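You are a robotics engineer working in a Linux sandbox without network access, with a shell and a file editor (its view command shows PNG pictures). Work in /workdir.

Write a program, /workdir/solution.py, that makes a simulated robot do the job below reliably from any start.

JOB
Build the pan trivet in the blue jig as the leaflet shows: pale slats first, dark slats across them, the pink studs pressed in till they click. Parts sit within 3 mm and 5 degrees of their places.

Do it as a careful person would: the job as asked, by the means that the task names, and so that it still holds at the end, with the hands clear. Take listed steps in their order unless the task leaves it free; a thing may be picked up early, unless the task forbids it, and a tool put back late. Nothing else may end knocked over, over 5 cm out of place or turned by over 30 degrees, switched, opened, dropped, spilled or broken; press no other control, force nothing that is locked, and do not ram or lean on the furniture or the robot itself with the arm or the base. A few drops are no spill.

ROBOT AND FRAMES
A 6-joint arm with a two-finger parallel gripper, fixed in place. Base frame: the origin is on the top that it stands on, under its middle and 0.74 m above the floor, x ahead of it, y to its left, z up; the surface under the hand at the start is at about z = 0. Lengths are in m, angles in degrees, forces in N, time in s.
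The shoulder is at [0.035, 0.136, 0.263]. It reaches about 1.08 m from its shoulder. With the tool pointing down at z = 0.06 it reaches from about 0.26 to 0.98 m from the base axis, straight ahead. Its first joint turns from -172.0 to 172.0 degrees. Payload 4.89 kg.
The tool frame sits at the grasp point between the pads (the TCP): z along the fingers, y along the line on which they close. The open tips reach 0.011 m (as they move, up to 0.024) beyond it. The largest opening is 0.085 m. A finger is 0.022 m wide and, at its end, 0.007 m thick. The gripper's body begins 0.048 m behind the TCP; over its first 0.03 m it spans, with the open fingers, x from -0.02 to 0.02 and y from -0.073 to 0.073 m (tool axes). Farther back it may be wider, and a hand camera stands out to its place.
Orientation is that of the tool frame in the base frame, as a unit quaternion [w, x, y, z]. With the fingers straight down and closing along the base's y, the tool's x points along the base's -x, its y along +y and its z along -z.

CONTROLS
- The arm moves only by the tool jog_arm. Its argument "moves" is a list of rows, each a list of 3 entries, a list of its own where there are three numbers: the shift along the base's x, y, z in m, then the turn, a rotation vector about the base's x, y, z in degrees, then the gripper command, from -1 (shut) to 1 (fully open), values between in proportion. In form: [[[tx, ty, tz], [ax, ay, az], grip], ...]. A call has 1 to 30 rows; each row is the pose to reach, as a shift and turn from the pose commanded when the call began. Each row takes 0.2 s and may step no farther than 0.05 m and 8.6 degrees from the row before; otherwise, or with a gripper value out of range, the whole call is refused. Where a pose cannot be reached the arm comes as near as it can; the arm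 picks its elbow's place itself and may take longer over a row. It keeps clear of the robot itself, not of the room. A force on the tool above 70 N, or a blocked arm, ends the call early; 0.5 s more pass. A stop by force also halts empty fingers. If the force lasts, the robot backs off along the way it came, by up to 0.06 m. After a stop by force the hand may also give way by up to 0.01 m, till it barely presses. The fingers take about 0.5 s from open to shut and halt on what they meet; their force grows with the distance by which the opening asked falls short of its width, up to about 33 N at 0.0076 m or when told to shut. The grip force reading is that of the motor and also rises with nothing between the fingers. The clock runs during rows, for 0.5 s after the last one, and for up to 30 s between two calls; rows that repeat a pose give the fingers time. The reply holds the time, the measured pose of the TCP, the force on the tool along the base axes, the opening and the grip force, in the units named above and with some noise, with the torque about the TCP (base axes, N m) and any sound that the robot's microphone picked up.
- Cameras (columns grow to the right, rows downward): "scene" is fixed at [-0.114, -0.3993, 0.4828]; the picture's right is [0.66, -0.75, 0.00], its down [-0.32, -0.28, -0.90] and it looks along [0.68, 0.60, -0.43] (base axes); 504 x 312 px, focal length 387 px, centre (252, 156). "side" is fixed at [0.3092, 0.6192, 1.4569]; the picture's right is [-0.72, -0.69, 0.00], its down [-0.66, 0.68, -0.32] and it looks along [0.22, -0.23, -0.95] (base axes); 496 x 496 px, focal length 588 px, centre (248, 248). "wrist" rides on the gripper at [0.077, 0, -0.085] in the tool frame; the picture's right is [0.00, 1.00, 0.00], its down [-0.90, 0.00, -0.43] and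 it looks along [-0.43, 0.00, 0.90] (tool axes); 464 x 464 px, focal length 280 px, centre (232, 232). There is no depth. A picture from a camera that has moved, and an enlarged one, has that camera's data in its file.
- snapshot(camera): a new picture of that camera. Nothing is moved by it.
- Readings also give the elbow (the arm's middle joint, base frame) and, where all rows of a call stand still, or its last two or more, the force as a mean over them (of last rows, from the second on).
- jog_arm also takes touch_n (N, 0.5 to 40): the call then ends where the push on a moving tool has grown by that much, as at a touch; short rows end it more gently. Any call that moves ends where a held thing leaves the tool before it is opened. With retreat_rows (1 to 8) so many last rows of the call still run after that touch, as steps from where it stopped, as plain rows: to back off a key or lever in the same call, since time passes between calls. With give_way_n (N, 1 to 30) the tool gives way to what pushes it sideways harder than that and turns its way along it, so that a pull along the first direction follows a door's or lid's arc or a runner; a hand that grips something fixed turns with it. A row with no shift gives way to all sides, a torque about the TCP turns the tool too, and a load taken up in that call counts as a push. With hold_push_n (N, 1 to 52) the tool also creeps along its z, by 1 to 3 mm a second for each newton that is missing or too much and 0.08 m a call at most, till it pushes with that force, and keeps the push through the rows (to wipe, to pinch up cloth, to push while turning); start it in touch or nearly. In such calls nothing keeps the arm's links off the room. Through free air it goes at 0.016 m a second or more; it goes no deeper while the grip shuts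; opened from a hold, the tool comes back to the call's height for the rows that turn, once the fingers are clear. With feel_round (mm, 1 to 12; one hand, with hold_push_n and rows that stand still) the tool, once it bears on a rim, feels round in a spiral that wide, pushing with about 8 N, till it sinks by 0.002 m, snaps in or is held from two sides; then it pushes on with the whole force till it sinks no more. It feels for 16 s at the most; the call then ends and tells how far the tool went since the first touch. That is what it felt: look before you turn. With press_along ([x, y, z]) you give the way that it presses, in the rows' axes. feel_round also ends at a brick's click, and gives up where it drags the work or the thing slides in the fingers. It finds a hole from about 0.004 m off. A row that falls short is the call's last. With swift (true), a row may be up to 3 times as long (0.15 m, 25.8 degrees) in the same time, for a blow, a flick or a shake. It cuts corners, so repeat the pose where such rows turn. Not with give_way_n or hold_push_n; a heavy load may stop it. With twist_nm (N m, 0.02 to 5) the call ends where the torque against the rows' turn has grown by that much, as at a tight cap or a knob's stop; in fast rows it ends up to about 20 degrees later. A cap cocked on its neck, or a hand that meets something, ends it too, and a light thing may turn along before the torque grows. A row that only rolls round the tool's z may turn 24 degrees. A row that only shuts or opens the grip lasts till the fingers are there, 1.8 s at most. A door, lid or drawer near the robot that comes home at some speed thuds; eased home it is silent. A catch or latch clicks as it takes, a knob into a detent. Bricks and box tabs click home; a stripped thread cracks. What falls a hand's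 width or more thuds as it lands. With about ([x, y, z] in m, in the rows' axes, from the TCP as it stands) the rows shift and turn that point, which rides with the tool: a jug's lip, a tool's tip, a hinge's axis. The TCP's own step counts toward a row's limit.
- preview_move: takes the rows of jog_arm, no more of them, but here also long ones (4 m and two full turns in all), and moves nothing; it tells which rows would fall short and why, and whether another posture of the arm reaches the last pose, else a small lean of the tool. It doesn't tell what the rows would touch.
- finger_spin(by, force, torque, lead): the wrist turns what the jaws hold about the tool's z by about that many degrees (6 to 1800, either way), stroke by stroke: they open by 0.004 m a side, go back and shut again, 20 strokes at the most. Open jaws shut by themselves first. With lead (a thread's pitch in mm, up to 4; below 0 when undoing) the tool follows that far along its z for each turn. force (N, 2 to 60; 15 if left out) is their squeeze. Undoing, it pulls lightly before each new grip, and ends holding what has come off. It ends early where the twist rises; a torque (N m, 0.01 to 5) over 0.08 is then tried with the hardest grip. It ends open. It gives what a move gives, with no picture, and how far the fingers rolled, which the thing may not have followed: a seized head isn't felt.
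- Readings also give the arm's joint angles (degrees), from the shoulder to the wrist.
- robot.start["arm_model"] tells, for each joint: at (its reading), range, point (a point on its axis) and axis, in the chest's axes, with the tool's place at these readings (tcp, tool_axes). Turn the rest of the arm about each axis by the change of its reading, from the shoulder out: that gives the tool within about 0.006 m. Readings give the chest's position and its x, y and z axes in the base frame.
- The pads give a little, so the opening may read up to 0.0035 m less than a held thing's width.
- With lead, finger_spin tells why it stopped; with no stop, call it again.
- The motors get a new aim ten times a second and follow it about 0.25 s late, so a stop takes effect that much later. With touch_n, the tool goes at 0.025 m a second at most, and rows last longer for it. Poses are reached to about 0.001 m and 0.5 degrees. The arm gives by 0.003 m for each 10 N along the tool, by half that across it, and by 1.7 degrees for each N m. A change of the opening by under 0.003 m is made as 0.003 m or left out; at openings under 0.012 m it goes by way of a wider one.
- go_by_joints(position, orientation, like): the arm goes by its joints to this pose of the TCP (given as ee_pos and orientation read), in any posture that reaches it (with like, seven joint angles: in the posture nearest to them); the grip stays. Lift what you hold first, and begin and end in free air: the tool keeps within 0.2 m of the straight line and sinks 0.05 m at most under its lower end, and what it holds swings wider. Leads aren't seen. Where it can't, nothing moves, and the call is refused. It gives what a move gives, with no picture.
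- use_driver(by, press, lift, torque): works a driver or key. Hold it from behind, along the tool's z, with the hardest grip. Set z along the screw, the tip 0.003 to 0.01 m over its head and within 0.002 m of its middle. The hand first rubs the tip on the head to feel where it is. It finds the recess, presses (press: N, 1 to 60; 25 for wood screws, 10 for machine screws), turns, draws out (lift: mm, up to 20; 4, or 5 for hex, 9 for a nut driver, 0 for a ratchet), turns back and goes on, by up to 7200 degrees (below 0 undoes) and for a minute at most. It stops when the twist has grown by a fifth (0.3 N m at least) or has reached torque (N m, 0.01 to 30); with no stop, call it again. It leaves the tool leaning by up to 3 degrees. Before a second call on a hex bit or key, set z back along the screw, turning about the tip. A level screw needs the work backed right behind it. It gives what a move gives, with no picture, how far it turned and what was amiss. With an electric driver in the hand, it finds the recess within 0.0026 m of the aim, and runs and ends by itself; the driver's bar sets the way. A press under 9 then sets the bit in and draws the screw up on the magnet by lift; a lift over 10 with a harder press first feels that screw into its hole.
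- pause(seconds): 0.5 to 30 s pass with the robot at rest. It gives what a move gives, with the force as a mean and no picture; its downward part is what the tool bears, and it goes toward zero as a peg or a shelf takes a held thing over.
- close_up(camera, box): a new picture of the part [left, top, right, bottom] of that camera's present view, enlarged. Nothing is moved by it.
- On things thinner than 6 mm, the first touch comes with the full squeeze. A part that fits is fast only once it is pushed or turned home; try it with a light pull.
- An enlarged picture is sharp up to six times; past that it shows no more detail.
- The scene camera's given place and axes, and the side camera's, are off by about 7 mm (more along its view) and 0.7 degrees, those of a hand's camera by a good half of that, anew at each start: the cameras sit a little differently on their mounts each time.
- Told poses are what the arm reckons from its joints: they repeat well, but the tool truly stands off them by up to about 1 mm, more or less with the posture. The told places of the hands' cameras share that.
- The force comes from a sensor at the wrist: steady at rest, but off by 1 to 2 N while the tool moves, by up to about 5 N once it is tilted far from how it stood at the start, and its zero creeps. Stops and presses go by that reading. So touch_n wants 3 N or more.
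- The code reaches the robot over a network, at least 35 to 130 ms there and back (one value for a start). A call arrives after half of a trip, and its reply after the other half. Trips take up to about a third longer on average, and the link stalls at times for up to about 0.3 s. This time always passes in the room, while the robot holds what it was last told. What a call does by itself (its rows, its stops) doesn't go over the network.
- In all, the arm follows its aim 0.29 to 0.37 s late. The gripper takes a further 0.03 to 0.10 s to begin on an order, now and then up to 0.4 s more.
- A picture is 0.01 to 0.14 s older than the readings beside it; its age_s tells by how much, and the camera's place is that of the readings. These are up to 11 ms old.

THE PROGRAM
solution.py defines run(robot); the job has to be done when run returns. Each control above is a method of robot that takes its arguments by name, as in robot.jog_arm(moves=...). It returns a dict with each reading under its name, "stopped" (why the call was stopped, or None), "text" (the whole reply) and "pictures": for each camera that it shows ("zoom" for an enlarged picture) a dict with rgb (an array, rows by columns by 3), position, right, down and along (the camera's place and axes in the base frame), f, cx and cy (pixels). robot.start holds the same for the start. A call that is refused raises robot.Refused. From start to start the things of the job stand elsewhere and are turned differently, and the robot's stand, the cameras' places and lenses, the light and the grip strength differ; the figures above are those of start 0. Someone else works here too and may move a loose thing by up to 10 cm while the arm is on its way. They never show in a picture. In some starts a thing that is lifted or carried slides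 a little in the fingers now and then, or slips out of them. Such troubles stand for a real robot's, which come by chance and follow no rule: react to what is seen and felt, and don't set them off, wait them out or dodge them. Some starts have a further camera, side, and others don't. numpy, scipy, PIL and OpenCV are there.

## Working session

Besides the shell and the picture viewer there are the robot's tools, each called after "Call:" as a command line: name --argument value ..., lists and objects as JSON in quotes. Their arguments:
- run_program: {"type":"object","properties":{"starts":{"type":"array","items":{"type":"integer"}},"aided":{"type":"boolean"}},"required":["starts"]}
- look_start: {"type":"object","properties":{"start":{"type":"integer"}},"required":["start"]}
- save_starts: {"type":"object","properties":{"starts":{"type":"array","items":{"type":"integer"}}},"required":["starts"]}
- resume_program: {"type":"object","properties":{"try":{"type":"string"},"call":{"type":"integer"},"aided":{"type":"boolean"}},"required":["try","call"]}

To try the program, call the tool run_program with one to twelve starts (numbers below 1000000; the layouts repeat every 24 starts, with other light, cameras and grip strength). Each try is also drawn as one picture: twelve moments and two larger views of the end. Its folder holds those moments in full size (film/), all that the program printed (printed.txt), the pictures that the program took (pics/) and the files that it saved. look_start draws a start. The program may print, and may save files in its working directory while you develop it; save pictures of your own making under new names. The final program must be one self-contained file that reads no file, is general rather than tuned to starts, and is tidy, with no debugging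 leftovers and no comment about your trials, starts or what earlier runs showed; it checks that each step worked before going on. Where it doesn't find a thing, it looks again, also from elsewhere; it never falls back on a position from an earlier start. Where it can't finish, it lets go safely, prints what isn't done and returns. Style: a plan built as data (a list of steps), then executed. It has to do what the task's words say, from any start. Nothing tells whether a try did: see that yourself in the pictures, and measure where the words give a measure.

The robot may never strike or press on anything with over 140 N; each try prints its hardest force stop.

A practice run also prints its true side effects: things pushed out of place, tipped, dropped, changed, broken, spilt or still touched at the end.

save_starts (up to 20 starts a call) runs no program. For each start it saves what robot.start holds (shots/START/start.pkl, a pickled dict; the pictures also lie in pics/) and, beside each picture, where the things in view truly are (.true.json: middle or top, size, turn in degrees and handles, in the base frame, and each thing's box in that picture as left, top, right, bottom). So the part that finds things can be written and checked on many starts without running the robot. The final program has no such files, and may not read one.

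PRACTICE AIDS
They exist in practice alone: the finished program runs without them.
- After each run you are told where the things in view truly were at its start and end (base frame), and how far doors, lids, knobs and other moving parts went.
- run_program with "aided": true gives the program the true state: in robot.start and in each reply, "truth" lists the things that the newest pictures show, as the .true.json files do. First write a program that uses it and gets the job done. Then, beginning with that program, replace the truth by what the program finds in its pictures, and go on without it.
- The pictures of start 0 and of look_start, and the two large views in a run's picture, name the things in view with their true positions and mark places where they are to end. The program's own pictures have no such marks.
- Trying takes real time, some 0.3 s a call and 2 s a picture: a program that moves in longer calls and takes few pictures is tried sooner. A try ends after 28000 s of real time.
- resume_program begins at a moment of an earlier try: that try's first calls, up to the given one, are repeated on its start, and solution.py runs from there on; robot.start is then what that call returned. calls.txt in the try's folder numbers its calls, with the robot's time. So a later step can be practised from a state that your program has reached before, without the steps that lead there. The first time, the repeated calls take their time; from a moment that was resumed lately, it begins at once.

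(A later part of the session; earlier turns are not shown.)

```bash
cd /workdir && cat dev/src/d_vision.py
```

```text
# ---------------------------------------------------------------- seeing

CAMERA = shift(77, 0, -85) @ turn("y", -25.5) @ turn("z", 90)
BLUENESS = np.array([[-1.0], [0.0], [1.0]])

# How far a part may be from where it is thought to be: along and about three axes (mm, degrees).
RESTING, ANYHOW = (9, 9, 0.3, 0.4, 0.4, 6), (9, 9, 9, 9, 9, 9)
IN_HAND, PINCHED = (7, 0.5, 5, 0.7, 5, 0.5), (4, 0.3, 0.15, 0.3, 0.4, 0.3)


@dataclass
class Eye:
    """What is known of the wrist camera: its place on the tool, and the table's tint in it."""
    mount: np.ndarray = field(default_factory=CAMERA.copy)
    tint: np.ndarray = field(default_factory=lambda: np.zeros(2))


class View:
    """A picture of the wrist camera with the tool pose that it was taken from."""

    def __init__(self, eye, picture, position, opening):
        self.eye = eye
        u, _, v = np.linalg.svd(np.array([picture["right"], picture["down"], picture["along"]]).T)
        self.tool = frame(u @ v @ CAMERA[:3, :3].T, position)
        self.focal = picture["f"]
        self.centre = np.array([picture["cx"], picture["cy"]]) - 0.5
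        self.image = cv2.GaussianBlur(picture["rgb"].astype(np.float32), (0, 0), 0.6)
        self.size = np.array(self.image.shape[1::-1])
        smooth = cv2.GaussianBlur(self.image, (0, 0), 0.7)
        shade = np.array([13, 38], np.float32) / (np.maximum(smooth[..., 1:2], 45) + 30)
        self.chroma = -np.diff(np.log(smooth + 6), axis=2) - shade
        self.hand = hand_boxes(opening).at(self.tool).grown(1.2)
        self.clear = 1 - self.covered(self.hand)

    def screen(self, tall):
        """For a look at the table: marks as clear the pixels that neither the robot nor these boxes cover."""
        links = solve_arm(self.tool[None])[2]
        self.clear = 1 - self.covered(self.hand + Boxes(links.frames[0, :1], links.halves[:1]) + tall)
        return self

    @property
    def camera(self):
        return self.tool @ self.eye.mount

    def project(self, points, camera=None):
        camera = self.camera if camera is None else camera
        local = (points - camera[:3, 3]) @ camera[:3, :3]
        return local[..., :2] / np.maximum(local[..., 2:], MM) * self.focal + self.centre

    def on_plane(self, pixels, height):
        rays = np.insert((pixels - self.centre) / self.focal, 2, 1, axis=-1) @ self.camera[:3, :3].T
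        return self.camera[:3, 3] + rays * (height - self.camera[2, 3]) / rays[..., 2:]

    def covered(self, boxes):
        """The mask of the pixels that these boxes cover."""
        mask = np.zeros(self.size[::-1], np.float32)
        t = np.linspace(0, 1, 12)[:, None, None, None]
        for corners in boxes.corners():
            points = (corners[:, None] * t + corners * (1 - t)).reshape(-1, 3)
            points = points[(points - self.camera[:3, 3]) @ self.camera[:3, 2] > 0.02]
            if len(points):
                cv2.fillConvexPoly(mask, cv2.convexHull(np.round(self.project(points)).astype(np.int32)), 1)
        return mask

    def mask(self, colour):
        """Where the picture shows this colour. The tints are taken against the table's in like shade."""
        red, yellow = np.moveaxis(self.chroma - self.eye.tint, 2, 0)
        r, g, b = np.moveaxis(self.image, 2, 0)
        pink = (red > 0.4) & (red - yellow > 0.95) & (r > 14)
        wood = ((red > 0.08) & (yellow > -0.25) & (r > 22)) | ((r > 250) & (yellow > 0.07))
        pale = yellow > 0.5 * red
        return {"pink": pink, "wood": wood, "pale": wood & pale, "dark": wood & ~pale,
                "blue": (red < -0.18) & (red + yellow < -0.5) & (b > 30),
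                "paper": (np.abs(red + 0.02) < 0.09) & (yellow < -0.06) & (g > 60),
                }[colour].astype(np.float32)

    def evidence(self, colour, others):
        """Where a part of this colour may show, and where that can be told beside the other parts.

        Light thrown back blurs the line between pale and dark, so it is drawn only over a known slat."""
        def over(*colours):
            return self.covered(boxes_of(part for part in others if part.colour in colours).grown(1.5))

        if colour in ("pale", "dark"):
            unlike = "dark" if colour == "pale" else "pale"
            return self.mask("wood") * (1 - over(unlike) * self.mask(unlike)), self.clear * (1 - over(colour))
        return self.mask(colour), self.clear * (1 - over(colour))


def sample(image, pixels):
    """The image's values at these places; 0 outside it."""
    pixels = np.clip(pixels, -9, 9999).astype(np.float32)
    flat = pixels.reshape(-1, pixels.shape[-2], 2)
    return cv2.remap(image, flat, None, cv2.INTER_LINEAR).reshape(pixels.shape[:-1] + image.shape[2:])


def table_tint(views):
    """The commonest tint of the pixels that are bright but not burnt out."""
    return np.median(np.concatenate([v.chroma[(v.clear > 0) & (v.image[..., 1] > 100) & (v.image.max(2) < 248)]
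                                     for v in views]), axis=0)


@dataclass
class Chart:
    """A map of a level plane, reaching so many millimetres to either side of the origin's frame."""
    origin: np.ndarray
    reach: tuple
    cell: float
    height: float

    def draw(self, views, colour, others):
        """For each cell, whether all the views that see it show the colour there; in between if none sees it."""
        x, y = np.meshgrid(*[np.arange(-r, r + 1, self.cell) for r in self.reach])
        points = place(self.origin, np.stack([x, y, 0 * x + self.height], -1) * MM)
        votes = []
        for view in views:
            (mask, clear), pixels = view.evidence(colour, others), view.project(points)
            votes.append(np.where(sample(clear, pixels) > 0.99, sample(mask, pixels), 2))
        least = np.min(votes, axis=0)
        return np.where(least < 2, least, 0.3).astype(np.float32)

    def pose(self, column, row, degrees=0.0):
        return self.origin @ shift(column * self.cell - self.reach[0], row * self.cell - self.reach[1]) @ turn("z", degrees)

    def rectangles(self, views, colour, sizes, least, others=()):
        """Rectangles of this colour and these sizes that stand out, as (size, pose, score), best first."""
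        values, found = self.draw(views, colour, others), []
        for size in sizes:
            half_x, half_y = size[0] / 2, size[1] / 2
            span = int((np.hypot(half_x, half_y) + 16) / self.cell)
            x, y = np.mgrid[-span:span + 1, -span:span + 1][::-1] * self.cell
            angles, scores = np.arange(0, 180, 2.5), []
            for a in np.radians(angles):
                u, v = np.abs(x * np.cos(a) + y * np.sin(a)) - half_x, np.abs(y * np.cos(a) - x * np.sin(a)) - half_y
                inside, ends, sides = (u < 0) & (v < 0), (u > 3) & (u < 12) & (v < 0), (u < 0) & (v > 3) & (v < 10)
                kernel = inside / inside.sum() - 0.5 * ends / ends.sum() - 0.5 * sides / sides.sum()
                scores.append(cv2.filter2D(values, -1, kernel.astype(np.float32), borderType=cv2.BORDER_CONSTANT))
            best, which = np.max(scores, axis=0), np.argmax(scores, axis=0)
            for row, column in np.argwhere((best > least) & (best == cv2.dilate(best, np.ones((5, 5))))):
                found.append((size, self.pose(column, row, angles[which[row, column]]), best[row, column]))
        chosen = []
        for size, pose, score in sorted(found, key=lambda item: -item[2]):
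            if all(block(size).at(pose[None]).gap(block(s).at(p)) > -6 * MM for s, p, _ in chosen):
                chosen.append((size, pose, score))
        return chosen


def find_edges(view, points, directions, outward, reach, evidence, channels=np.eye(3)):
    """Looks across each predicted edge point for the border of the colour that the evidence shows.

    Returns the pixels found, the edges' normals in the picture, which points could be looked at,
    and which of them showed an edge."""
    pixels = view.project(points)
    along = unit(view.project(points + directions * MM) - pixels)
    normals = along[:, ::-1] * [1, -1]
    normals *= np.sign(dot(normals, view.project(points + outward * MM) - pixels))[:, None]
    steps = np.arange(-reach - 2.5, reach + 2.6, 0.5)
    strip = pixels[:, None] + normals[:, None] * steps[:, None]
    profile = sum(sample(view.image, strip + k * along[:, None]) for k in (-1, 0, 1)) @ channels / 3
    slope = length(profile[:, 6:-4] - profile[:, 4:-6])
    belongs, clear = sample(evidence[0], strip), sample(evidence[1], strip) > 0.99
    border = (belongs[:, :-10] - belongs[:, 10:]) * clear[:, :-10] * clear[:, 10:]
    peak = (slope[:, 1:-1] >= slope[:, :-2]) & (slope[:, 1:-1] >= slope[:, 2:])
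    merit = peak * (border[:, 1:-1] > 0.4) * slope[:, 1:-1] / (1 + (steps[6:-6] / reach) ** 2)
    best, rows = merit.argmax(1) + 1, np.arange(len(points))
    a, b, c = (slope[rows, best + k] for k in (-1, 0, 1))
    offsets = steps[best + 5] + 0.25 * (a - c) / np.minimum(a - 2 * b + c, -1e-6)
    middle = len(steps) // 2
    return pixels + normals * offsets[:, None], normals, clear[:, middle - 5:middle + 6].all(1), merit.max(1) > 3


def plate_rim(jig, camera, size):
    """Points on the plate's far upper edges as the camera sees them: (points, directions, outward)."""
    eye = place(inv(jig), camera[:3, 3])
    rows = []
    for axis, side in itertools.product((0, 1), (-1, 1)):
        outward, along = side * np.eye(3)[axis], np.eye(3)[1 - axis]
        if eye @ outward < size[axis] / 2 * MM:
            rows += [((outward + t * along) * (np.array(size) / 2 - PLATE_ROUNDING) + (size[2] - PLATE_ROUNDING) * UP,
                      along, outward) for t in np.linspace(-0.95, 0.95, 50)]
    axes, along, outward = np.array(rows).swapaxes(0, 1)
    normals = unit(np.cross(axes * MM - eye, along))
    normals *= np.sign(dot(normals, outward))[:, None]
    return place(jig, axes * MM + normals * PLATE_ROUNDING * MM), along @ jig[:3, :3].T, normals @ jig[:3, :3].T


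def match_rim(views, pose, size, reach):
    """Finds the edges of a blue plate. Returns the function that gives their misfits for a pose and a mount."""
    matches = []
    for view in views:
        points, directions, outward = plate_rim(pose, view.camera, size)
        pixels, normals, _, found = find_edges(view, points, directions, outward, reach, view.evidence("blue", ()), BLUENESS)
        matches.append((view, place(inv(pose), points[found]), pixels[found], normals[found]))
    return lambda pose, mount: np.concatenate([dot(view.project(place(pose, points), view.tool @ mount) - pixels, normals)
                                               for view, points, pixels, normals in matches])


def calibrate(eye, views, jig):
    """Fits the jig's pose and the camera's mount to the plate's edges; returns the pose and the misfit (px)."""
    spread = np.array([6, 6, 6, 0.7, 0.7, 0.7, 50, 50, 0.3, 0.01, 0.01, 20])
    guess, x = jig, np.zeros(12)
    for reach in (24, 14, 7, 3, 2):
        misfit = match_rim(views, jig, PLATE, reach)
        x = solve(lambda x: misfit(guess @ nudge(x[6:]), CAMERA @ nudge(x[:6])), x, spread, reach / 6, 3.0)
        eye.mount, jig = CAMERA @ nudge(x[:6]), guess @ nudge(x[6:])
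    errors = np.abs(misfit(jig, eye.mount))
    return jig, np.median(errors) if len(errors) > 50 * len(views) else np.inf


def fit_rack(eye, views, pose):
    """Refines a rack's pose on its far upper edges."""
    for reach in (4, 2):
        misfit = match_rim(views, pose, RACK, reach)
        pose = pose @ nudge(solve(lambda x: misfit(pose @ nudge(x), eye.mount), np.zeros(6),
                                  np.array([5, 5, 0.01, 0.01, 0.01, 5]), reach / 3))
    return pose


def solve(misfit, start, spread, tolerance, noise=1.0):
    """Robust least squares in pixels; each unknown is expected within `spread` of zero."""
    def residuals(x):
        errors = misfit(x)
        return np.r_[np.sign(errors) * tolerance * np.sqrt(np.log1p((errors / tolerance) ** 2)), noise * x / spread]
    return least_squares(residuals, start, x_scale=np.minimum(spread, 1.0), xtol=1e-4, ftol=1e-4, max_nfev=40).x


def find_leaflet(views, jig):
    """The frame at the middle of the sheet's lower edge, from where the paper ends; None if it isn't seen."""
    half = SHEET_WIDTH / 2
    lean = turn("x", -SHEET_LEAN)

    def strips(margin):
        x, z = np.linspace(8 - half, half - 8, 20), np.linspace(15, 90, 5)
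        low = np.c_[x, 0 * x, 0 * x + 8] if margin < 0 else np.c_[x, 0 * x - 8, 0 * x]
        sides = np.array([(s * (half + margin), 0, h) for s in (-1, 1) for h in z])
        return np.concatenate([place(lean, low * MM) if margin < 0 else low * MM, place(lean, sides * MM)])

    points = np.concatenate([strips(-8), strips(12)])
    weights = np.repeat([1.0, -1.0], len(points) // 2) * 2 / len(points)
    masks = [view.mask("paper") * view.clear for view in views]
    foot, score = jig @ shift(0, 220), 0
    for x, y, spin in (grid(np.arange(-300, 301, 12), np.arange(-100, 101, 8), np.arange(-12, 13, 3)),
                       grid(np.arange(-12, 13, 3), np.arange(-8, 9, 2), np.arange(-2, 3))):
        feet = foot @ shift(x, y) @ turn("z", spin)
        world = np.einsum("nij,kj->nki", feet[:, :3, :3], points) + feet[:, None, :3, 3]
        pixels = [view.project(world) for view in views]
        seen = sum(sample(view.clear, p) for view, p in zip(views, pixels))
        scores = sum(sample(mask, p) for mask, p in zip(masks, pixels)) / np.maximum(seen, 1) @ weights
        score = scores.max()
        good = scores > score - 0.02
        foot = foot @ shift(x[good].mean(), y[good].mean()) @ turn("z", spin[good].mean())
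    return foot if score > 0.5 else None


def find_slats(views, chart, kinds, others, least):
    """Slats of these kinds that the chart shows beside the other parts, as (score, slat), best first."""
    found = []
    for colour in sorted({colour for colour, _ in kinds}):
        sizes = [(size, SLAT_WIDTH, 9) for size in (LONG, SHORT)]
        for (size, _, _), pose, score in chart.rectangles(views, colour, sizes, least, others):
            pose = pose @ shift(z=chart.height)
            spine = (pose @ shift(np.linspace(-0.45, 0.45, 40) * size))[None, :, :3, 3]
            votes = {c: sum(sample(view.mask(c) * view.clear, view.project(spine)).sum() for view in views)
                     for c in ("pale", "dark")}
            if colour == max(votes, key=votes.get) and (colour, size) in kinds:
                found.append((score, Part(colour, size, pose)))
    return sorted(found, key=lambda item: -item[0])


def pink_patches(view, others, least):
    """The outlines of the pink patches of at least this area that are none of the other parts."""
    mask, clear = view.evidence("pink", others)
    patches = cv2.morphologyEx((mask * (clear + 1 - view.clear)).astype(np.uint8), cv2.MORPH_OPEN, np.ones((3, 3)))
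    contours = cv2.findContours(patches, cv2.RETR_EXTERNAL, cv2.CHAIN_APPROX_NONE)[0]
    return [contour[:, 0].astype(float) for contour in contours if cv2.contourArea(contour) >= least]


def find_studs(views, jig, reach, others):
    """Rough places of loose studs: the points where the lines of sight to pink patches meet."""
    sights = [(view, outline.mean(0)) for view in views for outline in pink_patches(view, others, 12)
              if sample(view.clear, outline[None]).min() > 0.99]
    studs = []
    while sights:
        points = np.array([view.on_plane(pixel, height * MM) for view, pixel in sights for height in (8, 18, 28, 40)])
        eyes = np.array([view.camera[:3, 3] for view, _ in sights])
        misses = length(np.cross(points[:, None] - eyes, unit(points[::4] - eyes)))
        best = (np.maximum(1 - misses / 0.012, 0).sum(1) - 5 * points[:, 2]).argmax()
        if (np.abs(place(inv(jig), points[best])[:2]) < np.array(reach) * MM).all():
            studs.append(Part("pink", 0, frame(np.eye(3), points[best] - MM * UP)))
        sights = [sight for sight, miss in zip(sights, misses[best]) if miss > 0.012]
    return studs


def hidden(points, eye, boxes):
    """Which of the points lie behind one of the boxes as seen from the eye."""
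    start = np.einsum("nji,nj->ni", boxes.frames[:, :3, :3], eye - boxes.frames[:, :3, 3])
    rays = np.einsum("nji,kj->kni", boxes.frames[:, :3, :3], points - eye) + 1e-9
    t = np.stack([(-boxes.halves - start) / rays, (boxes.halves - start) / rays])
    enter, leave = t.min(0).max(-1), t.max(0).min(-1)
    return ((enter < leave) & (enter < 0.99) & (leave > 0)).any(1)


def slat_rim(slat, eye):
    """The slat's outline as seen from a point in its own frame: (points, directions, outward)."""
    points, directions, one, other = slat_edges(slat)
    beyond = 2 * (points + 0.4 * MM * (one + other)) - eye
    rim = (dot(eye - points, one) * dot(eye - points, other) < 0) & ~hidden(beyond, eye, slat_solid(slat))
    return points[rim], directions[rim], (one + other)[rim]


def stud_rim(eye):
    """The stud's outline as seen from a point in its own frame: (points, directions, outward)."""
    axes = np.linalg.svd(eye[None])[2]

    def flat(points):
        local = (points - eye) @ axes.T
        return (local[:, 1:] / local[:, :1] * length(eye) / MM).astype(np.float32)

    hulls = [body[cv2.convexHull(flat(body), returnPoints=False)[:, 0]] for body in stud_outlines()]
    rows = []
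    for hull, other in (hulls, hulls[::-1]):
        runs = np.roll(hull, -1, 0) - hull
        ends = np.cumsum(length(np.diff(flat(np.vstack([hull, hull[:1]])), axis=0)))
        at = np.interp(np.arange(0, ends[-1], 0.7), np.r_[0, ends], np.arange(len(hull) + 1))
        i = at.astype(int) % len(hull)
        points = hull[i] + runs[i] * (at % 1)[:, None]
        shown = [cv2.pointPolygonTest(flat(other), p.tolist(), True) < -0.6 for p in flat(points)]
        rows.append(np.stack([points, unit(runs[i]), unit(points - hull.mean(0))])[:, shown])
    return np.concatenate(rows, axis=1)


def track(views, part, doubt, reaches, others=(), axes=np.eye(3)):
    """Fits a part's pose to its outline, within the doubt along and about the axes, looking for edges
    as far off as each of the reaches (px) in turn. Returns the pose and the share of the outline that fits."""
    pivot = frame(axes, part.pose[:3, 3])
    x, local, covers = np.zeros(6), inv(pivot) @ part.pose, boxes_of(others).grown(-0.5)
    evidence = [view.evidence(part.colour, others) for view in views]
    for reach in reaches:
        pose, matches, looked = pivot @ nudge(x) @ local, [], 0
        for view, shown in zip(views, evidence):
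            eye = place(inv(pose), view.camera[:3, 3])
            rim = np.array(stud_rim(eye) if part.is_stud else slat_rim(part, eye))
            rim = rim[:, ~hidden(place(pose, rim[0]), view.camera[:3, 3], covers)]
            if rim.size:
                pixels, normals, open_, found = find_edges(view, place(pose, rim[0]), *rim[1:] @ pose[:3, :3].T, reach, shown)
                matches.append((view, rim[0, found], pixels[found], normals[found]))
                looked += open_.sum()
        if sum(len(match[1]) for match in matches) < 12:
            return part.pose, 0.0

        def misfit(x):
            pose = pivot @ nudge(x) @ local
            return np.concatenate([dot(view.project(place(pose, points)) - pixels, normals)
                                   for view, points, pixels, normals in matches])

        x = solve(misfit, x, np.array(doubt, float), reach / 3)
    return pivot @ nudge(x) @ local, (np.abs(misfit(x)) < 0.65 * reaches[-1]).sum() / max(looked, 30)


def settle_slat(views, slat, others):
    """Fits a slat as lying on the table. It is sure if it fits well, and better than upside down."""
    lying = frame(slat.pose[:3, :3], np.r_[slat.pose[:2, 3], SLAT_HEIGHT / 2 * MM])
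    pose, share = track(views, slat.at(lying), RESTING, (4, 2, 2), others)
    if share > 0.7 and share > track(views, slat.at(pose @ turn("x", 180.0)), RESTING, (2,), others)[1] + 0.05:
        slat.pose, slat.sure = pose, True


def locate_slat(views, slat, others):
    """The pose of a slat near this one that may lie at any height and on any side, and how well it fits."""
    below = frame(np.eye(3), slat.pose[:3, 3] * [1, 1, 0])
    found = [item for height in SLAT_LEVELS
             for item in find_slats(views, Chart(below, (200, 200), 2, height), [slat.kind], others, 0.35)[:1]]
    best = sorted(found, key=lambda item: -item[0])[:2]
    fits = [track(views, guess.at(guess.pose @ turn("x", roll)), ANYHOW, (12, 6, 3, 2), others)
            for _, guess in best for roll in np.arange(0, 360, 90.0)]
    return max(fits, key=lambda fit: fit[1], default=(slat.pose, 0.0))


def stud_frame(origin, axis, across=UP):
    """A stud's frame with this axis, its x as near to `across` as can be."""
    y = unit(np.cross(axis, across + [1e-4, 0, 0]))
    return frame(np.stack([np.cross(y, axis), y, axis], -1), origin)


def guess_stud(view, near, others):
    """The two likeliest poses of the stud that shows nearest to this point.

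    Each trial direction of its axis is compared with the patch by its widths."""
    outlines = pink_patches(view, others, (4 * MM * view.focal / length(near - view.camera[:3, 3])) ** 2)
    if not outlines:
        return []
    outline = min(outlines, key=lambda o: length(o.mean(0) - view.project(near)))
    camera = view.camera[:3, 3]
    ray = view.on_plane(outline.mean(0), camera[2] - 1) - camera
    ray = unit(ray) * length(near - camera)
    a = np.linspace(0, 2 * np.pi, 48, endpoint=False)
    ways = np.stack([np.cos(a), np.sin(a)])
    trials = stud_frame(camera + ray, np.r_[np.c_[ways.T, 0 * a], [UP, -UP]])
    middle = view.project(camera + ray)
    seen, ranked = ((outline - middle) @ ways).max(0), []
    for pose in trials:
        widths = ((view.project(place(pose, stud_outlines().reshape(-1, 3))) - middle) @ ways).max(0)
        terms = np.c_[widths, ways.T]
        scale, du, dv = fitted = np.linalg.lstsq(terms, seen, rcond=None)[0]
        across = view.camera[:3, :2] @ [du, dv] * (ray @ view.camera[:3, 2]) / view.focal
        ranked.append((np.abs(terms @ fitted - seen).mean(), frame(pose[:3, :3], camera + (ray + across) / scale)))
    return [pose for _, pose in sorted(ranked, key=lambda item: item[0])[:2]]


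def locate_stud(views, stud, others):
    """The pose of a stud near this one, and how well it fits. Where no pin shows, it is taken to point down."""
    guesses = [pose for view in views for pose in guess_stud(view, stud.pose[:3, 3], others)]
    fits = [track(views, stud.at(pose), ANYHOW, (20, 8, 4, 3), others) for pose in guesses]
    return max(fits, key=lambda fit: fit[1] + 0.04 * fit[0][2, 2], default=(stud.pose, 0.0))


def settle_stud(views, stud, others):
    """Sets a stud level or upright on what it seems to rest on. It is sure if it still fits like that."""
    axis = stud.pose[:3, 2]
    if abs(axis[2]) < 0.7:
        axis, height = unit(axis * [1, 1, 0]), HEAD_RADIUS
    else:
        axis, height = np.sign(axis[2]) * UP, HEAD_HEIGHT * (axis[2] < 0)
    heights = (np.array([0, PIN_LENGTH * (axis[2] > 0), PLATE[2], LUG_TOP, TRIVET_TOP]) + height) * MM
    origin = views[0].on_plane(views[0].project(stud.pose[:3, 3]), heights[np.abs(heights - stud.pose[2, 3]).argmin()])
    pose, share = track(views, stud.at(stud_frame(origin, axis)), RESTING, (8, 4, 3), others)
    stud.sure = share > 0.75
    if stud.sure:
        stud.pose = pose
    stud.pose = stud_frame(stud.pose[:3, 3], stud.pose[:3, 2])
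```

```bash
cd /workdir && cat dev/src/a_geom.py dev/src/b_arm.py dev/src/c_parts.py
```

```text
"""Builds the pan trivet in its jig: pale slats, dark slats across them, then the studs.

The job is a list of steps (PLAN). Everything is found with the wrist camera, whose mounting
error is first measured on the jig. Poses are 4 x 4 matrices in the base frame, in metres;
the sizes of the parts and of the hand are written in millimetres.
"""
import itertools
from collections import Counter
from dataclasses import dataclass, field, replace
from typing import Callable

import cv2
import numpy as np
from scipy.optimize import least_squares
from scipy.sparse.csgraph import dijkstra
from scipy.spatial.transform import Rotation

MM = 0.001
UP = np.array([0.0, 0.0, 1.0])
DOWN = np.diag([-1.0, 1.0, -1.0, 1.0])


class Trouble(Exception):
    """A step did not work; the message says what was seen or felt."""


# ---------------------------------------------------------------- geometry

def shift(x=0.0, y=0.0, z=0.0):
    """Translation(s) by so many millimetres."""
    offset = np.stack(np.broadcast_arrays(x, y, z), -1) * MM
    return frame(np.eye(3), offset)


def turn(axis, degrees):
    """Rotation(s) about the axis 'x', 'y' or 'z'."""
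    return frame(rotation(np.radians(degrees)[..., None] * np.eye(3)["xyz".index(axis)]), np.zeros(3))


def rotation(vector):
    vector = np.asarray(vector, float)
    return Rotation.from_rotvec(vector.reshape(-1, 3)).as_matrix().reshape(vector.shape + (3,))


def rotation_vector(matrix):
    return Rotation.from_matrix(matrix.reshape(-1, 3, 3)).as_rotvec().reshape(matrix.shape[:-1])


def frame(axes, origin):
    pose = np.zeros(np.broadcast_shapes(np.shape(axes)[:-2], np.shape(origin)[:-1]) + (4, 4))
    pose[..., :3, :3], pose[..., :3, 3], pose[..., 3, 3] = axes, origin, 1.0
    return pose


def nudge(six):
    """A small motion given as three shifts (mm) and a rotation vector (degrees)."""
    return frame(rotation(np.radians(six[3:])), np.asarray(six[:3]) * MM)


def moved(pose, offset):
    return frame(pose[..., :3, :3], pose[..., :3, 3] + offset)


def place(pose, points):
    return points @ pose[:3, :3].T + pose[:3, 3]


def heading(pose):
    return np.degrees(np.arctan2(pose[..., 1, 0], pose[..., 0, 0]))


def length(vector):
    return np.linalg.norm(vector, axis=-1)


def unit(vector):
    return vector / (length(vector)[..., None] + 1e-12)


def dot(a, b):
    return (a * b).sum(-1)


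def wrap(degrees):
    return (degrees + 180.0) % 360.0 - 180.0


def distance(a, b):
    return length(a[..., :3, 3] - b[..., :3, 3])


def angle(a, b):
    return np.degrees(np.arccos(np.clip(((a[..., :3, :3] * b[..., :3, :3]).sum((-1, -2)) - 1) / 2, -1, 1)))


def grid(*axes):
    """Every combination of the values, as one flat array for each argument."""
    return [a.ravel().astype(float) for a in np.meshgrid(*axes, indexing="ij")]


inv = np.linalg.inv


@dataclass
class Boxes:
    """Oriented boxes: frames (..., n, 4, 4) at their middles and half sizes (n, 3)."""
    frames: np.ndarray
    halves: np.ndarray

    @staticmethod
    def of(*spans):
        """From rows of (x0, x1, y0, y1, z0, z1) in millimetres."""
        spans = np.array(spans, float).reshape(-1, 3, 2)
        return Boxes(shift(*spans.mean(2).T), np.abs(spans[..., 1] - spans[..., 0]) * MM / 2)

    def at(self, pose):
        return Boxes(pose[..., None, :, :] @ self.frames, self.halves)

    def grown(self, millimetres):
        return Boxes(self.frames, self.halves + millimetres * MM)

    def __add__(self, other):
        return Boxes(np.concatenate([self.frames, other.frames], -3), np.concatenate([self.halves, other.halves]))

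    def corners(self):
        signs = np.array(list(itertools.product((-1, 1), repeat=3)))
        return np.array([place(f, signs * h) for f, h in zip(self.frames, self.halves)])

    def extents(self):
        return (np.abs(self.frames[..., :3, :3]) @ self.halves[..., None])[..., 0]

    def gap(self, fixed, cap=0.03):
        """For each of the m placings (m, n, 4, 4): the least gap to the fixed boxes, at most cap."""
        apart = np.abs(self.frames[:, :, None, :3, 3] - fixed.frames[:, :3, 3])
        m, i, j = np.nonzero((apart - self.extents()[:, :, None] - fixed.extents()).max(-1) < cap)
        one, two, a, b = self.frames[m, i], fixed.frames[j], self.halves[i], fixed.halves[j]
        r = one[:, :3, :3].swapaxes(1, 2) @ two[:, :3, :3]
        t = np.einsum("nji,nj->ni", one[:, :3, :3], two[:, :3, 3] - one[:, :3, 3])
        q, u, v = np.abs(r), [1, 2, 0], [2, 0, 1]
        own = np.abs(t) - a - np.einsum("nij,nj->ni", q, b)
        other = np.abs(np.einsum("ni,nij->nj", t, r)) - b - np.einsum("ni,nij->nj", a, q)
        crossed = (np.abs(t[:, v, None] * r[:, u] - t[:, u, None] * r[:, v])
                   - a[:, u, None] * q[:, v] - a[:, v, None] * q[:, u]
                   - b[:, None, u] * q[:, :, v] - b[:, None, v] * q[:, :, u])
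        crossed = np.where(q < 0.999, crossed / np.sqrt(np.maximum(1 - r * r, 1e-6)), -1.0)
        gaps = np.full(len(self.frames), cap)
        np.minimum.at(gaps, m, np.hstack([own, other, crossed.reshape(-1, 9)]).max(1))
        return gaps


# ---------------------------------------------------------------- the arm

SHOULDER = np.array([0.06, 0.0, 0.263])
UPPER_ARM, FOREARM, SIDE_STEP, WRIST_STEP, TOOL_LENGTH = 0.425, 0.392, 0.134, 0.1, 0.2421
JOINT_LIMITS = np.array([[-104, 160], [-25, 105], [12, 155], [-58, 265], [22, 158], [-171, 171]])
POLE = Boxes.of((-120, -62, -203, -145, 60, 1000))
STAND = Boxes.of((-120, 155, -210, 140, 60, 100), (-20, 140, -80, 80, 0, 340)) + POLE
FULL_OPENING = 85.0


def fingertip(opening):
    """How far the fingers reach beyond the TCP at this opening (mm)."""
    return np.interp(opening, [0, 20, 40, 60, 85], [23.7, 23.7, 22.5, 19.5, 11.0])


def hand_boxes(opening):
    """The hand in the tool frame, the two pads first; the parts far from the fingertips are padded."""
    half, tip, wide = opening / 2, fingertip(opening), 62 + opening / 7
    finger = ((11, half, half + 7, -14, tip), (8, half, half + 14, -14, tip - 7),
              (20, min(half, 15), half + 14, -50, -15), (14, half, half + 32, -45, -16))
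    return Boxes.of(*[(-x, x, s * y0, s * y1, z0, z1) for x, y0, y1, z0, z1 in finger for s in (-1, 1)],
                    (-20, 20, -half - 14, half + 14, -95, -46), (-15, 15, -wide, wide, -105, -42),
                    (-41, 41, -41, 41, -150, -80), (-57, -32, -19, 19, -125, -77), (32, 102, -18, 18, -120, -77))


def solve_arm(poses):
    """Joint angles (n, 6), whether each pose is in reach, and boxes round the arm's links."""
    tool = poses[:, :3, 2]
    wrist = poses[:, :3, 3] - TOOL_LENGTH * tool - SHOULDER
    radius = length(wrist[:, :2])
    q1 = np.arctan2(wrist[:, 1], wrist[:, 0]) - np.arcsin(np.minimum(SIDE_STEP / radius, 1))
    out = np.stack([np.cos(q1), np.sin(q1), 0 * q1], 1)
    side = np.cross(UP, out)
    q5 = np.arccos(np.clip(dot(tool, side), -1, 1))
    step = unit(np.cross(tool, side))
    a, b = dot(wrist - WRIST_STEP * step, out), (wrist - WRIST_STEP * step)[:, 2]
    bend = (a * a + b * b - UPPER_ARM ** 2 - FOREARM ** 2) / (2 * UPPER_ARM * FOREARM)
    q3 = np.arccos(np.clip(bend, -1, 1))
    q2 = np.arctan2(a, b) - np.arctan2(FOREARM * np.sin(q3), UPPER_ARM + FOREARM * np.cos(q3))
    q4 = q2 + q3 + np.pi / 2 - np.arctan2(dot(step, out), step[:, 2])
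    q6 = np.arctan2(-dot(poses[:, :3, 0], np.cross(tool, step)), -dot(poses[:, :3, 0], step))
    joints = np.degrees(np.stack([q1, q2, q3, q4, q5, q6], 1))
    in_reach = ((joints > JOINT_LIMITS[:, 0]) & (joints < JOINT_LIMITS[:, 1])).all(1) & (radius > SIDE_STEP + 0.03)
    upper = np.sin(q2)[:, None] * out + np.cos(q2)[:, None] * UP
    elbow = SHOULDER + UPPER_ARM * upper
    end = SHOULDER + a[:, None] * out + b[:, None] * UP
    links = [(elbow - 0.2 * upper + SIDE_STEP * side, upper, side, (0.29, 0.08, 0.075)),
             ((elbow + end) / 2, unit(end - elbow), side, (0.25, 0.06, 0.06)),
             (end + 0.06 * side, side, step, (0.125, 0.065, 0.055)),
             (SHOULDER + wrist + 0.025 * tool, tool, step, (0.09, 0.06, 0.05))]
    frames = [frame(np.stack([x, y, np.cross(x, y)], -1), middle) for middle, x, y, _ in links]
    return joints, in_reach, Boxes(np.stack(frames, 1), np.array([link[3] for link in links]))


def clearance(poses, tool, obstacles):
    """The least gap of the tool's boxes and the arm's links at each pose; -1 where out of reach."""
    _, in_reach, links = solve_arm(poses)
    gaps = np.full(len(poses), -1.0)
    if in_reach.any():
        hand = tool.at(poses[in_reach])
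        links = Boxes(links.frames[in_reach], links.halves)
        wrist = Boxes(links.frames[:, 2:], links.halves[2:])
        gaps[in_reach] = np.minimum((hand + links).gap(obstacles + POLE), (hand + wrist).gap(STAND.grown(12)))
    return gaps


def lean_and_spin(pose):
    """Splits an orientation into a lean away from straight down and a spin about the vertical."""
    axis = np.cross(-UP, pose[:3, 2])
    lean = unit(axis) * np.arctan2(length(axis), -pose[2, 2])
    return lean, heading(rotation(-lean) @ pose[:3, :3] @ DOWN[:3, :3])


def line(start, goal, step=0.04, swing=7.5):
    """Poses along the straight way to the goal, spinning the way that the last joint allows."""
    (lean0, spin0), (lean1, spin1) = lean_and_spin(start), lean_and_spin(goal)
    change = np.diff(solve_arm(np.array([start, goal]))[0], axis=0)[0]
    spin = change[0] - change[5] + wrap(spin1 - spin0 - change[0] + change[5])
    turning = abs(spin) + np.degrees(length(lean1 - lean0))
    count = int(np.ceil(max(distance(start, goal) / step, turning / swing, 1)))
    t = np.arange(1, count + 1)[:, None] / count
    axes = rotation(lean0 + t * (lean1 - lean0)) @ (turn("z", spin0 + t[:, 0] * spin) @ DOWN)[:, :3, :3]
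    return frame(axes, start[:3, 3] + t * (goal[:3, 3] - start[:3, 3]))


def route(start, goal, tool, obstacles, seed=0):
    """Waypoints of a short free way between two poses, or None."""
    ends = np.array([start, goal])
    room = clearance(ends, tool, obstacles)
    random = np.random.default_rng(seed)
    count = 150
    between = start[:3, 3] + random.uniform(0, 1, (count, 1)) * (goal[:3, 3] - start[:3, 3])
    between += random.uniform([-0.2, -0.2, 0.0], [0.2, 0.2, 0.25], (count, 3)) * random.uniform(0.2, 1, (count, 1))
    halfway = line(start, goal, swing=3)
    upright = turn("z", np.array([lean_and_spin(p)[1] for p in halfway])) @ DOWN
    turned = np.concatenate([halfway, upright])
    vias = np.concatenate([moved(ends, h * UP) for h in (0.03, 0.07, 0.14, 0.25)]
                          + [frame(turned[random.integers(len(turned), size=count), :3, :3], between)])
    nodes = np.concatenate([ends, vias[clearance(vias, tool, obstacles) > 0.02][:45]])
    joints = solve_arm(nodes)[0]
    cost = distance(nodes[:, None], nodes) + 0.001 * np.abs(joints[:, None] - joints).max(-1) + 0.02

    def is_free(i, j):
        poses = line(nodes[i], nodes[j], 0.012, 4)
        needed = np.full(len(poses), 0.015)
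        for end, gap in zip(ends, room):
            needed = np.minimum(needed, min(gap - MM, 0.008) + 0.1 * distance(poses, end) if gap > -1 else
                                np.where(distance(poses, end) < 0.03, -2, 1))
        steps = np.diff(solve_arm(np.concatenate([nodes[[i]], poses]))[0], axis=0)
        return np.abs(steps).max() < 14 and (clearance(poses, tool, obstacles) > needed).all()

    free = set()
    for _ in range(250):
        total, before = dijkstra(cost, indices=0, return_predecessors=True)
        if not np.isfinite(total[1]):
            break
        way = [1]
        while way[0] != 0:
            way.insert(0, before[way[0]])
        for leg in zip(way, way[1:]):
            if leg not in free and not is_free(*leg):
                cost[leg] = np.inf
                break
            free.add(leg)
        else:
            return nodes[way[1:]]
    return None


class Arm:
    """Moves the robot and keeps its latest readings."""

    def __init__(self, robot):
        self.robot = robot
        self.opening = FULL_OPENING
        self.clicks = 0
        self.note(robot.start)
        self.aim = self.pose[:3, :3]

    def note(self, reply):
        self.reply = reply
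        w, x, y, z = reply["orientation"]
        self.pose = frame(Rotation.from_quat([x, y, z, w]).as_matrix(), np.array(reply["ee_pos"]))
        self.width = reply["gripper_width"] / MM
        heard = reply["text"].partition("heard:")[2].partition("\n")[0]
        self.clicks += "snap" in heard or "click" in heard

    def rows(self, poses):
        """The rows for these poses. The arm aims on a millimetre grid, so it shifts by whole ones."""
        shifts = np.round(poses[:, :3, 3] - self.pose[:3, 3], 3)
        turns = np.degrees(rotation_vector(poses[:, :3, :3] @ self.aim.T))
        grip = float(np.clip(2 * self.opening / FULL_OPENING - 1, -1, 1))
        return [[s.tolist(), t.tolist(), grip] for s, t in zip(shifts, turns)]

    def follow(self, poses, **options):
        """Runs through the poses; returns why the arm stopped early, or None."""
        swept = np.cumsum(angle(np.concatenate([self.pose[None], poses[:-1]]), poses))
        count = min(29, np.searchsorted(swept, 170))
        rows = self.rows(poses[:count])
        self.note(self.robot.jog_arm(moves=rows + rows[-1:], **options))
        self.aim = poses[len(rows) - 1, :3, :3]
        if angle(self.aim, self.pose) > 0.8 or "now the measured one" in self.reply["text"]:
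            self.aim = self.pose[:3, :3]
        if self.reply["stopped"] or count >= len(poses):
            return self.reply["stopped"]
        return self.follow(poses[count:], **options)

    def straight(self, goal, step=0.04, **options):
        return self.follow(line(self.aimed(), goal, step), **options)

    def aimed(self):
        """The tool's pose with the orientation that it was last told."""
        return frame(self.aim, self.pose[:3, 3])

    def grip(self, opening):
        self.opening = opening
        self.follow(self.aimed()[None])

    def rise(self, millimetres, step=0.02):
        return self.straight(moved(self.aimed(), millimetres * MM * UP), step)


# ---------------------------------------------------------------- the parts (millimetres)

PLATE, RACK = (240, 210, 12), (148, 25, 12)
PLATE_ROUNDING, LUG_TOP = 1.75, 18
LONG, SHORT, SLAT_WIDTH, SLAT_HEIGHT = 210, 130, 16, 22
PITCH, NOTCH = 40, 16.5
TRIVET_TOP = PLATE[2] + SLAT_HEIGHT
SLAT_LEVELS = (11, 22, 33, 44)
HEAD_RADIUS, HEAD_HEIGHT, PIN_RADIUS, PIN_LENGTH = 7.5, 10, 3.5, 8
SHEET_WIDTH, SHEET_HEIGHT, SHEET_LEAN = 420, 297, 27


@dataclass(eq=False)
class Part:
    """A slat's frame is at its middle, x along it, z up as it lies in the trivet. A stud's is under
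    the middle of its head, z from the pin to the head. `sure` tells that it is known how the part lies."""
    colour: str
    size: int
    pose: np.ndarray
    sure: bool = False

    @property
    def is_stud(self):
        return self.colour == "pink"

    @property
    def kind(self):
        return self.colour, self.size

    def at(self, pose):
        return replace(self, pose=pose)

    def body(self):
        if self.is_stud:
            r, p = HEAD_RADIUS, PIN_RADIUS
            return Boxes.of((-r, r, -r, r, 0, HEAD_HEIGHT), (-p, p, -p, p, -PIN_LENGTH, 0))
        return block((self.size, SLAT_WIDTH, SLAT_HEIGHT), -SLAT_HEIGHT / 2)

    def boxes(self):
        return self.body().at(self.pose)


def boxes_of(parts):
    return sum((part.boxes() for part in parts), Boxes.of())


def block(size, bottom=0):
    x, y, z = size
    return Boxes.of((-x / 2, x / 2, -y / 2, y / 2, bottom, bottom + z))


def jig_boxes():
    """The plate, and over it the room that its lugs take."""
    return block(PLATE) + Boxes.of((-116, 116, -98, 98, 0, LUG_TOP))


def notches(size):
    count = (size - SLAT_WIDTH) // 2 // PITCH
    return PITCH * np.arange(-count, count + 1)


def slat_solid(part):
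    """A slat as its unbroken half and its teeth."""
    x, y, z = part.size / 2, SLAT_WIDTH / 2, SLAT_HEIGHT / 2 * (1 if part.colour == "pale" else -1)
    cuts = np.r_[-x, (notches(part.size)[:, None] + np.array([-1, 1]) * (NOTCH / 2 + 0.7)).ravel(), x]
    return Boxes.of((-x, x, -y, y, -z, 0), *[(a, b, -y, y, 0, z) for a, b in cuts.reshape(-1, 2)])


def slat_edges(part):
    """Points on a slat's edges: (points, the edges' directions, the normals of the two faces)."""
    x, y, z = part.size / 2, SLAT_WIDTH / 2, SLAT_HEIGHT / 2
    teeth = [(n + dx * (NOTCH / 2 + bevel), height) for n in notches(part.size)
             for dx, bevel, height in ((-1, 0.7, z), (-1, 0, 0), (1, 0, 0), (1, 0.7, z))]
    outline = np.array([(x, -z), (-x, -z), (-x, z), *teeth, (x, z)])
    if part.colour == "dark":
        outline = -outline
    corners = np.insert(outline, 1, 0, axis=1)
    runs = np.roll(corners, -1, 0) - corners
    across = np.array([0.0, 1.0, 0.0])
    normals = unit(np.cross(runs, across))
    rows = []
    for corner, run, normal, before in zip(corners, runs, normals, np.roll(normals, 1, 0)):
        rows += [(corner + across * t, across, normal, before) for t in np.linspace(2 - y, y - 2, 7)]
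        for t, side in itertools.product(np.arange(2, length(run) - 1.5, 3), (-1, 1)):
            rows.append((corner + unit(run) * t + side * y * across, unit(run), normal, side * across))
    points, directions, one, other = np.array(rows).swapaxes(0, 1)
    return points * MM, directions, one, other


def stud_outlines():
    """Points on the rims of the stud's head and of its pin; each of the two is convex."""
    a = np.linspace(0, 2 * np.pi, 48, endpoint=False)
    rims = (((HEAD_RADIUS, 0), (HEAD_RADIUS, HEAD_HEIGHT - 1.2), (HEAD_RADIUS - 1.2, HEAD_HEIGHT)),
            ((PIN_RADIUS, 0), (PIN_RADIUS, 1 - PIN_LENGTH), (PIN_RADIUS - 1, -PIN_LENGTH)))
    return np.array([np.concatenate([np.c_[r * np.cos(a), r * np.sin(a), 0 * a + z] for r, z in body])
                     for body in rims]) * MM


def leaflet_boxes(foot):
    """The leaning sheet and the stand behind it, from the frame at the middle of its lower edge."""
    half = SHEET_WIDTH / 2
    sheet = Boxes.of((-half, half, 0, 70, 0, SHEET_HEIGHT)).at(turn("x", -SHEET_LEAN))
    return (sheet + Boxes.of((-half, half, 70, 135, 0, 135), (-half, half, 135, 200, 0, 265))).at(foot)
```

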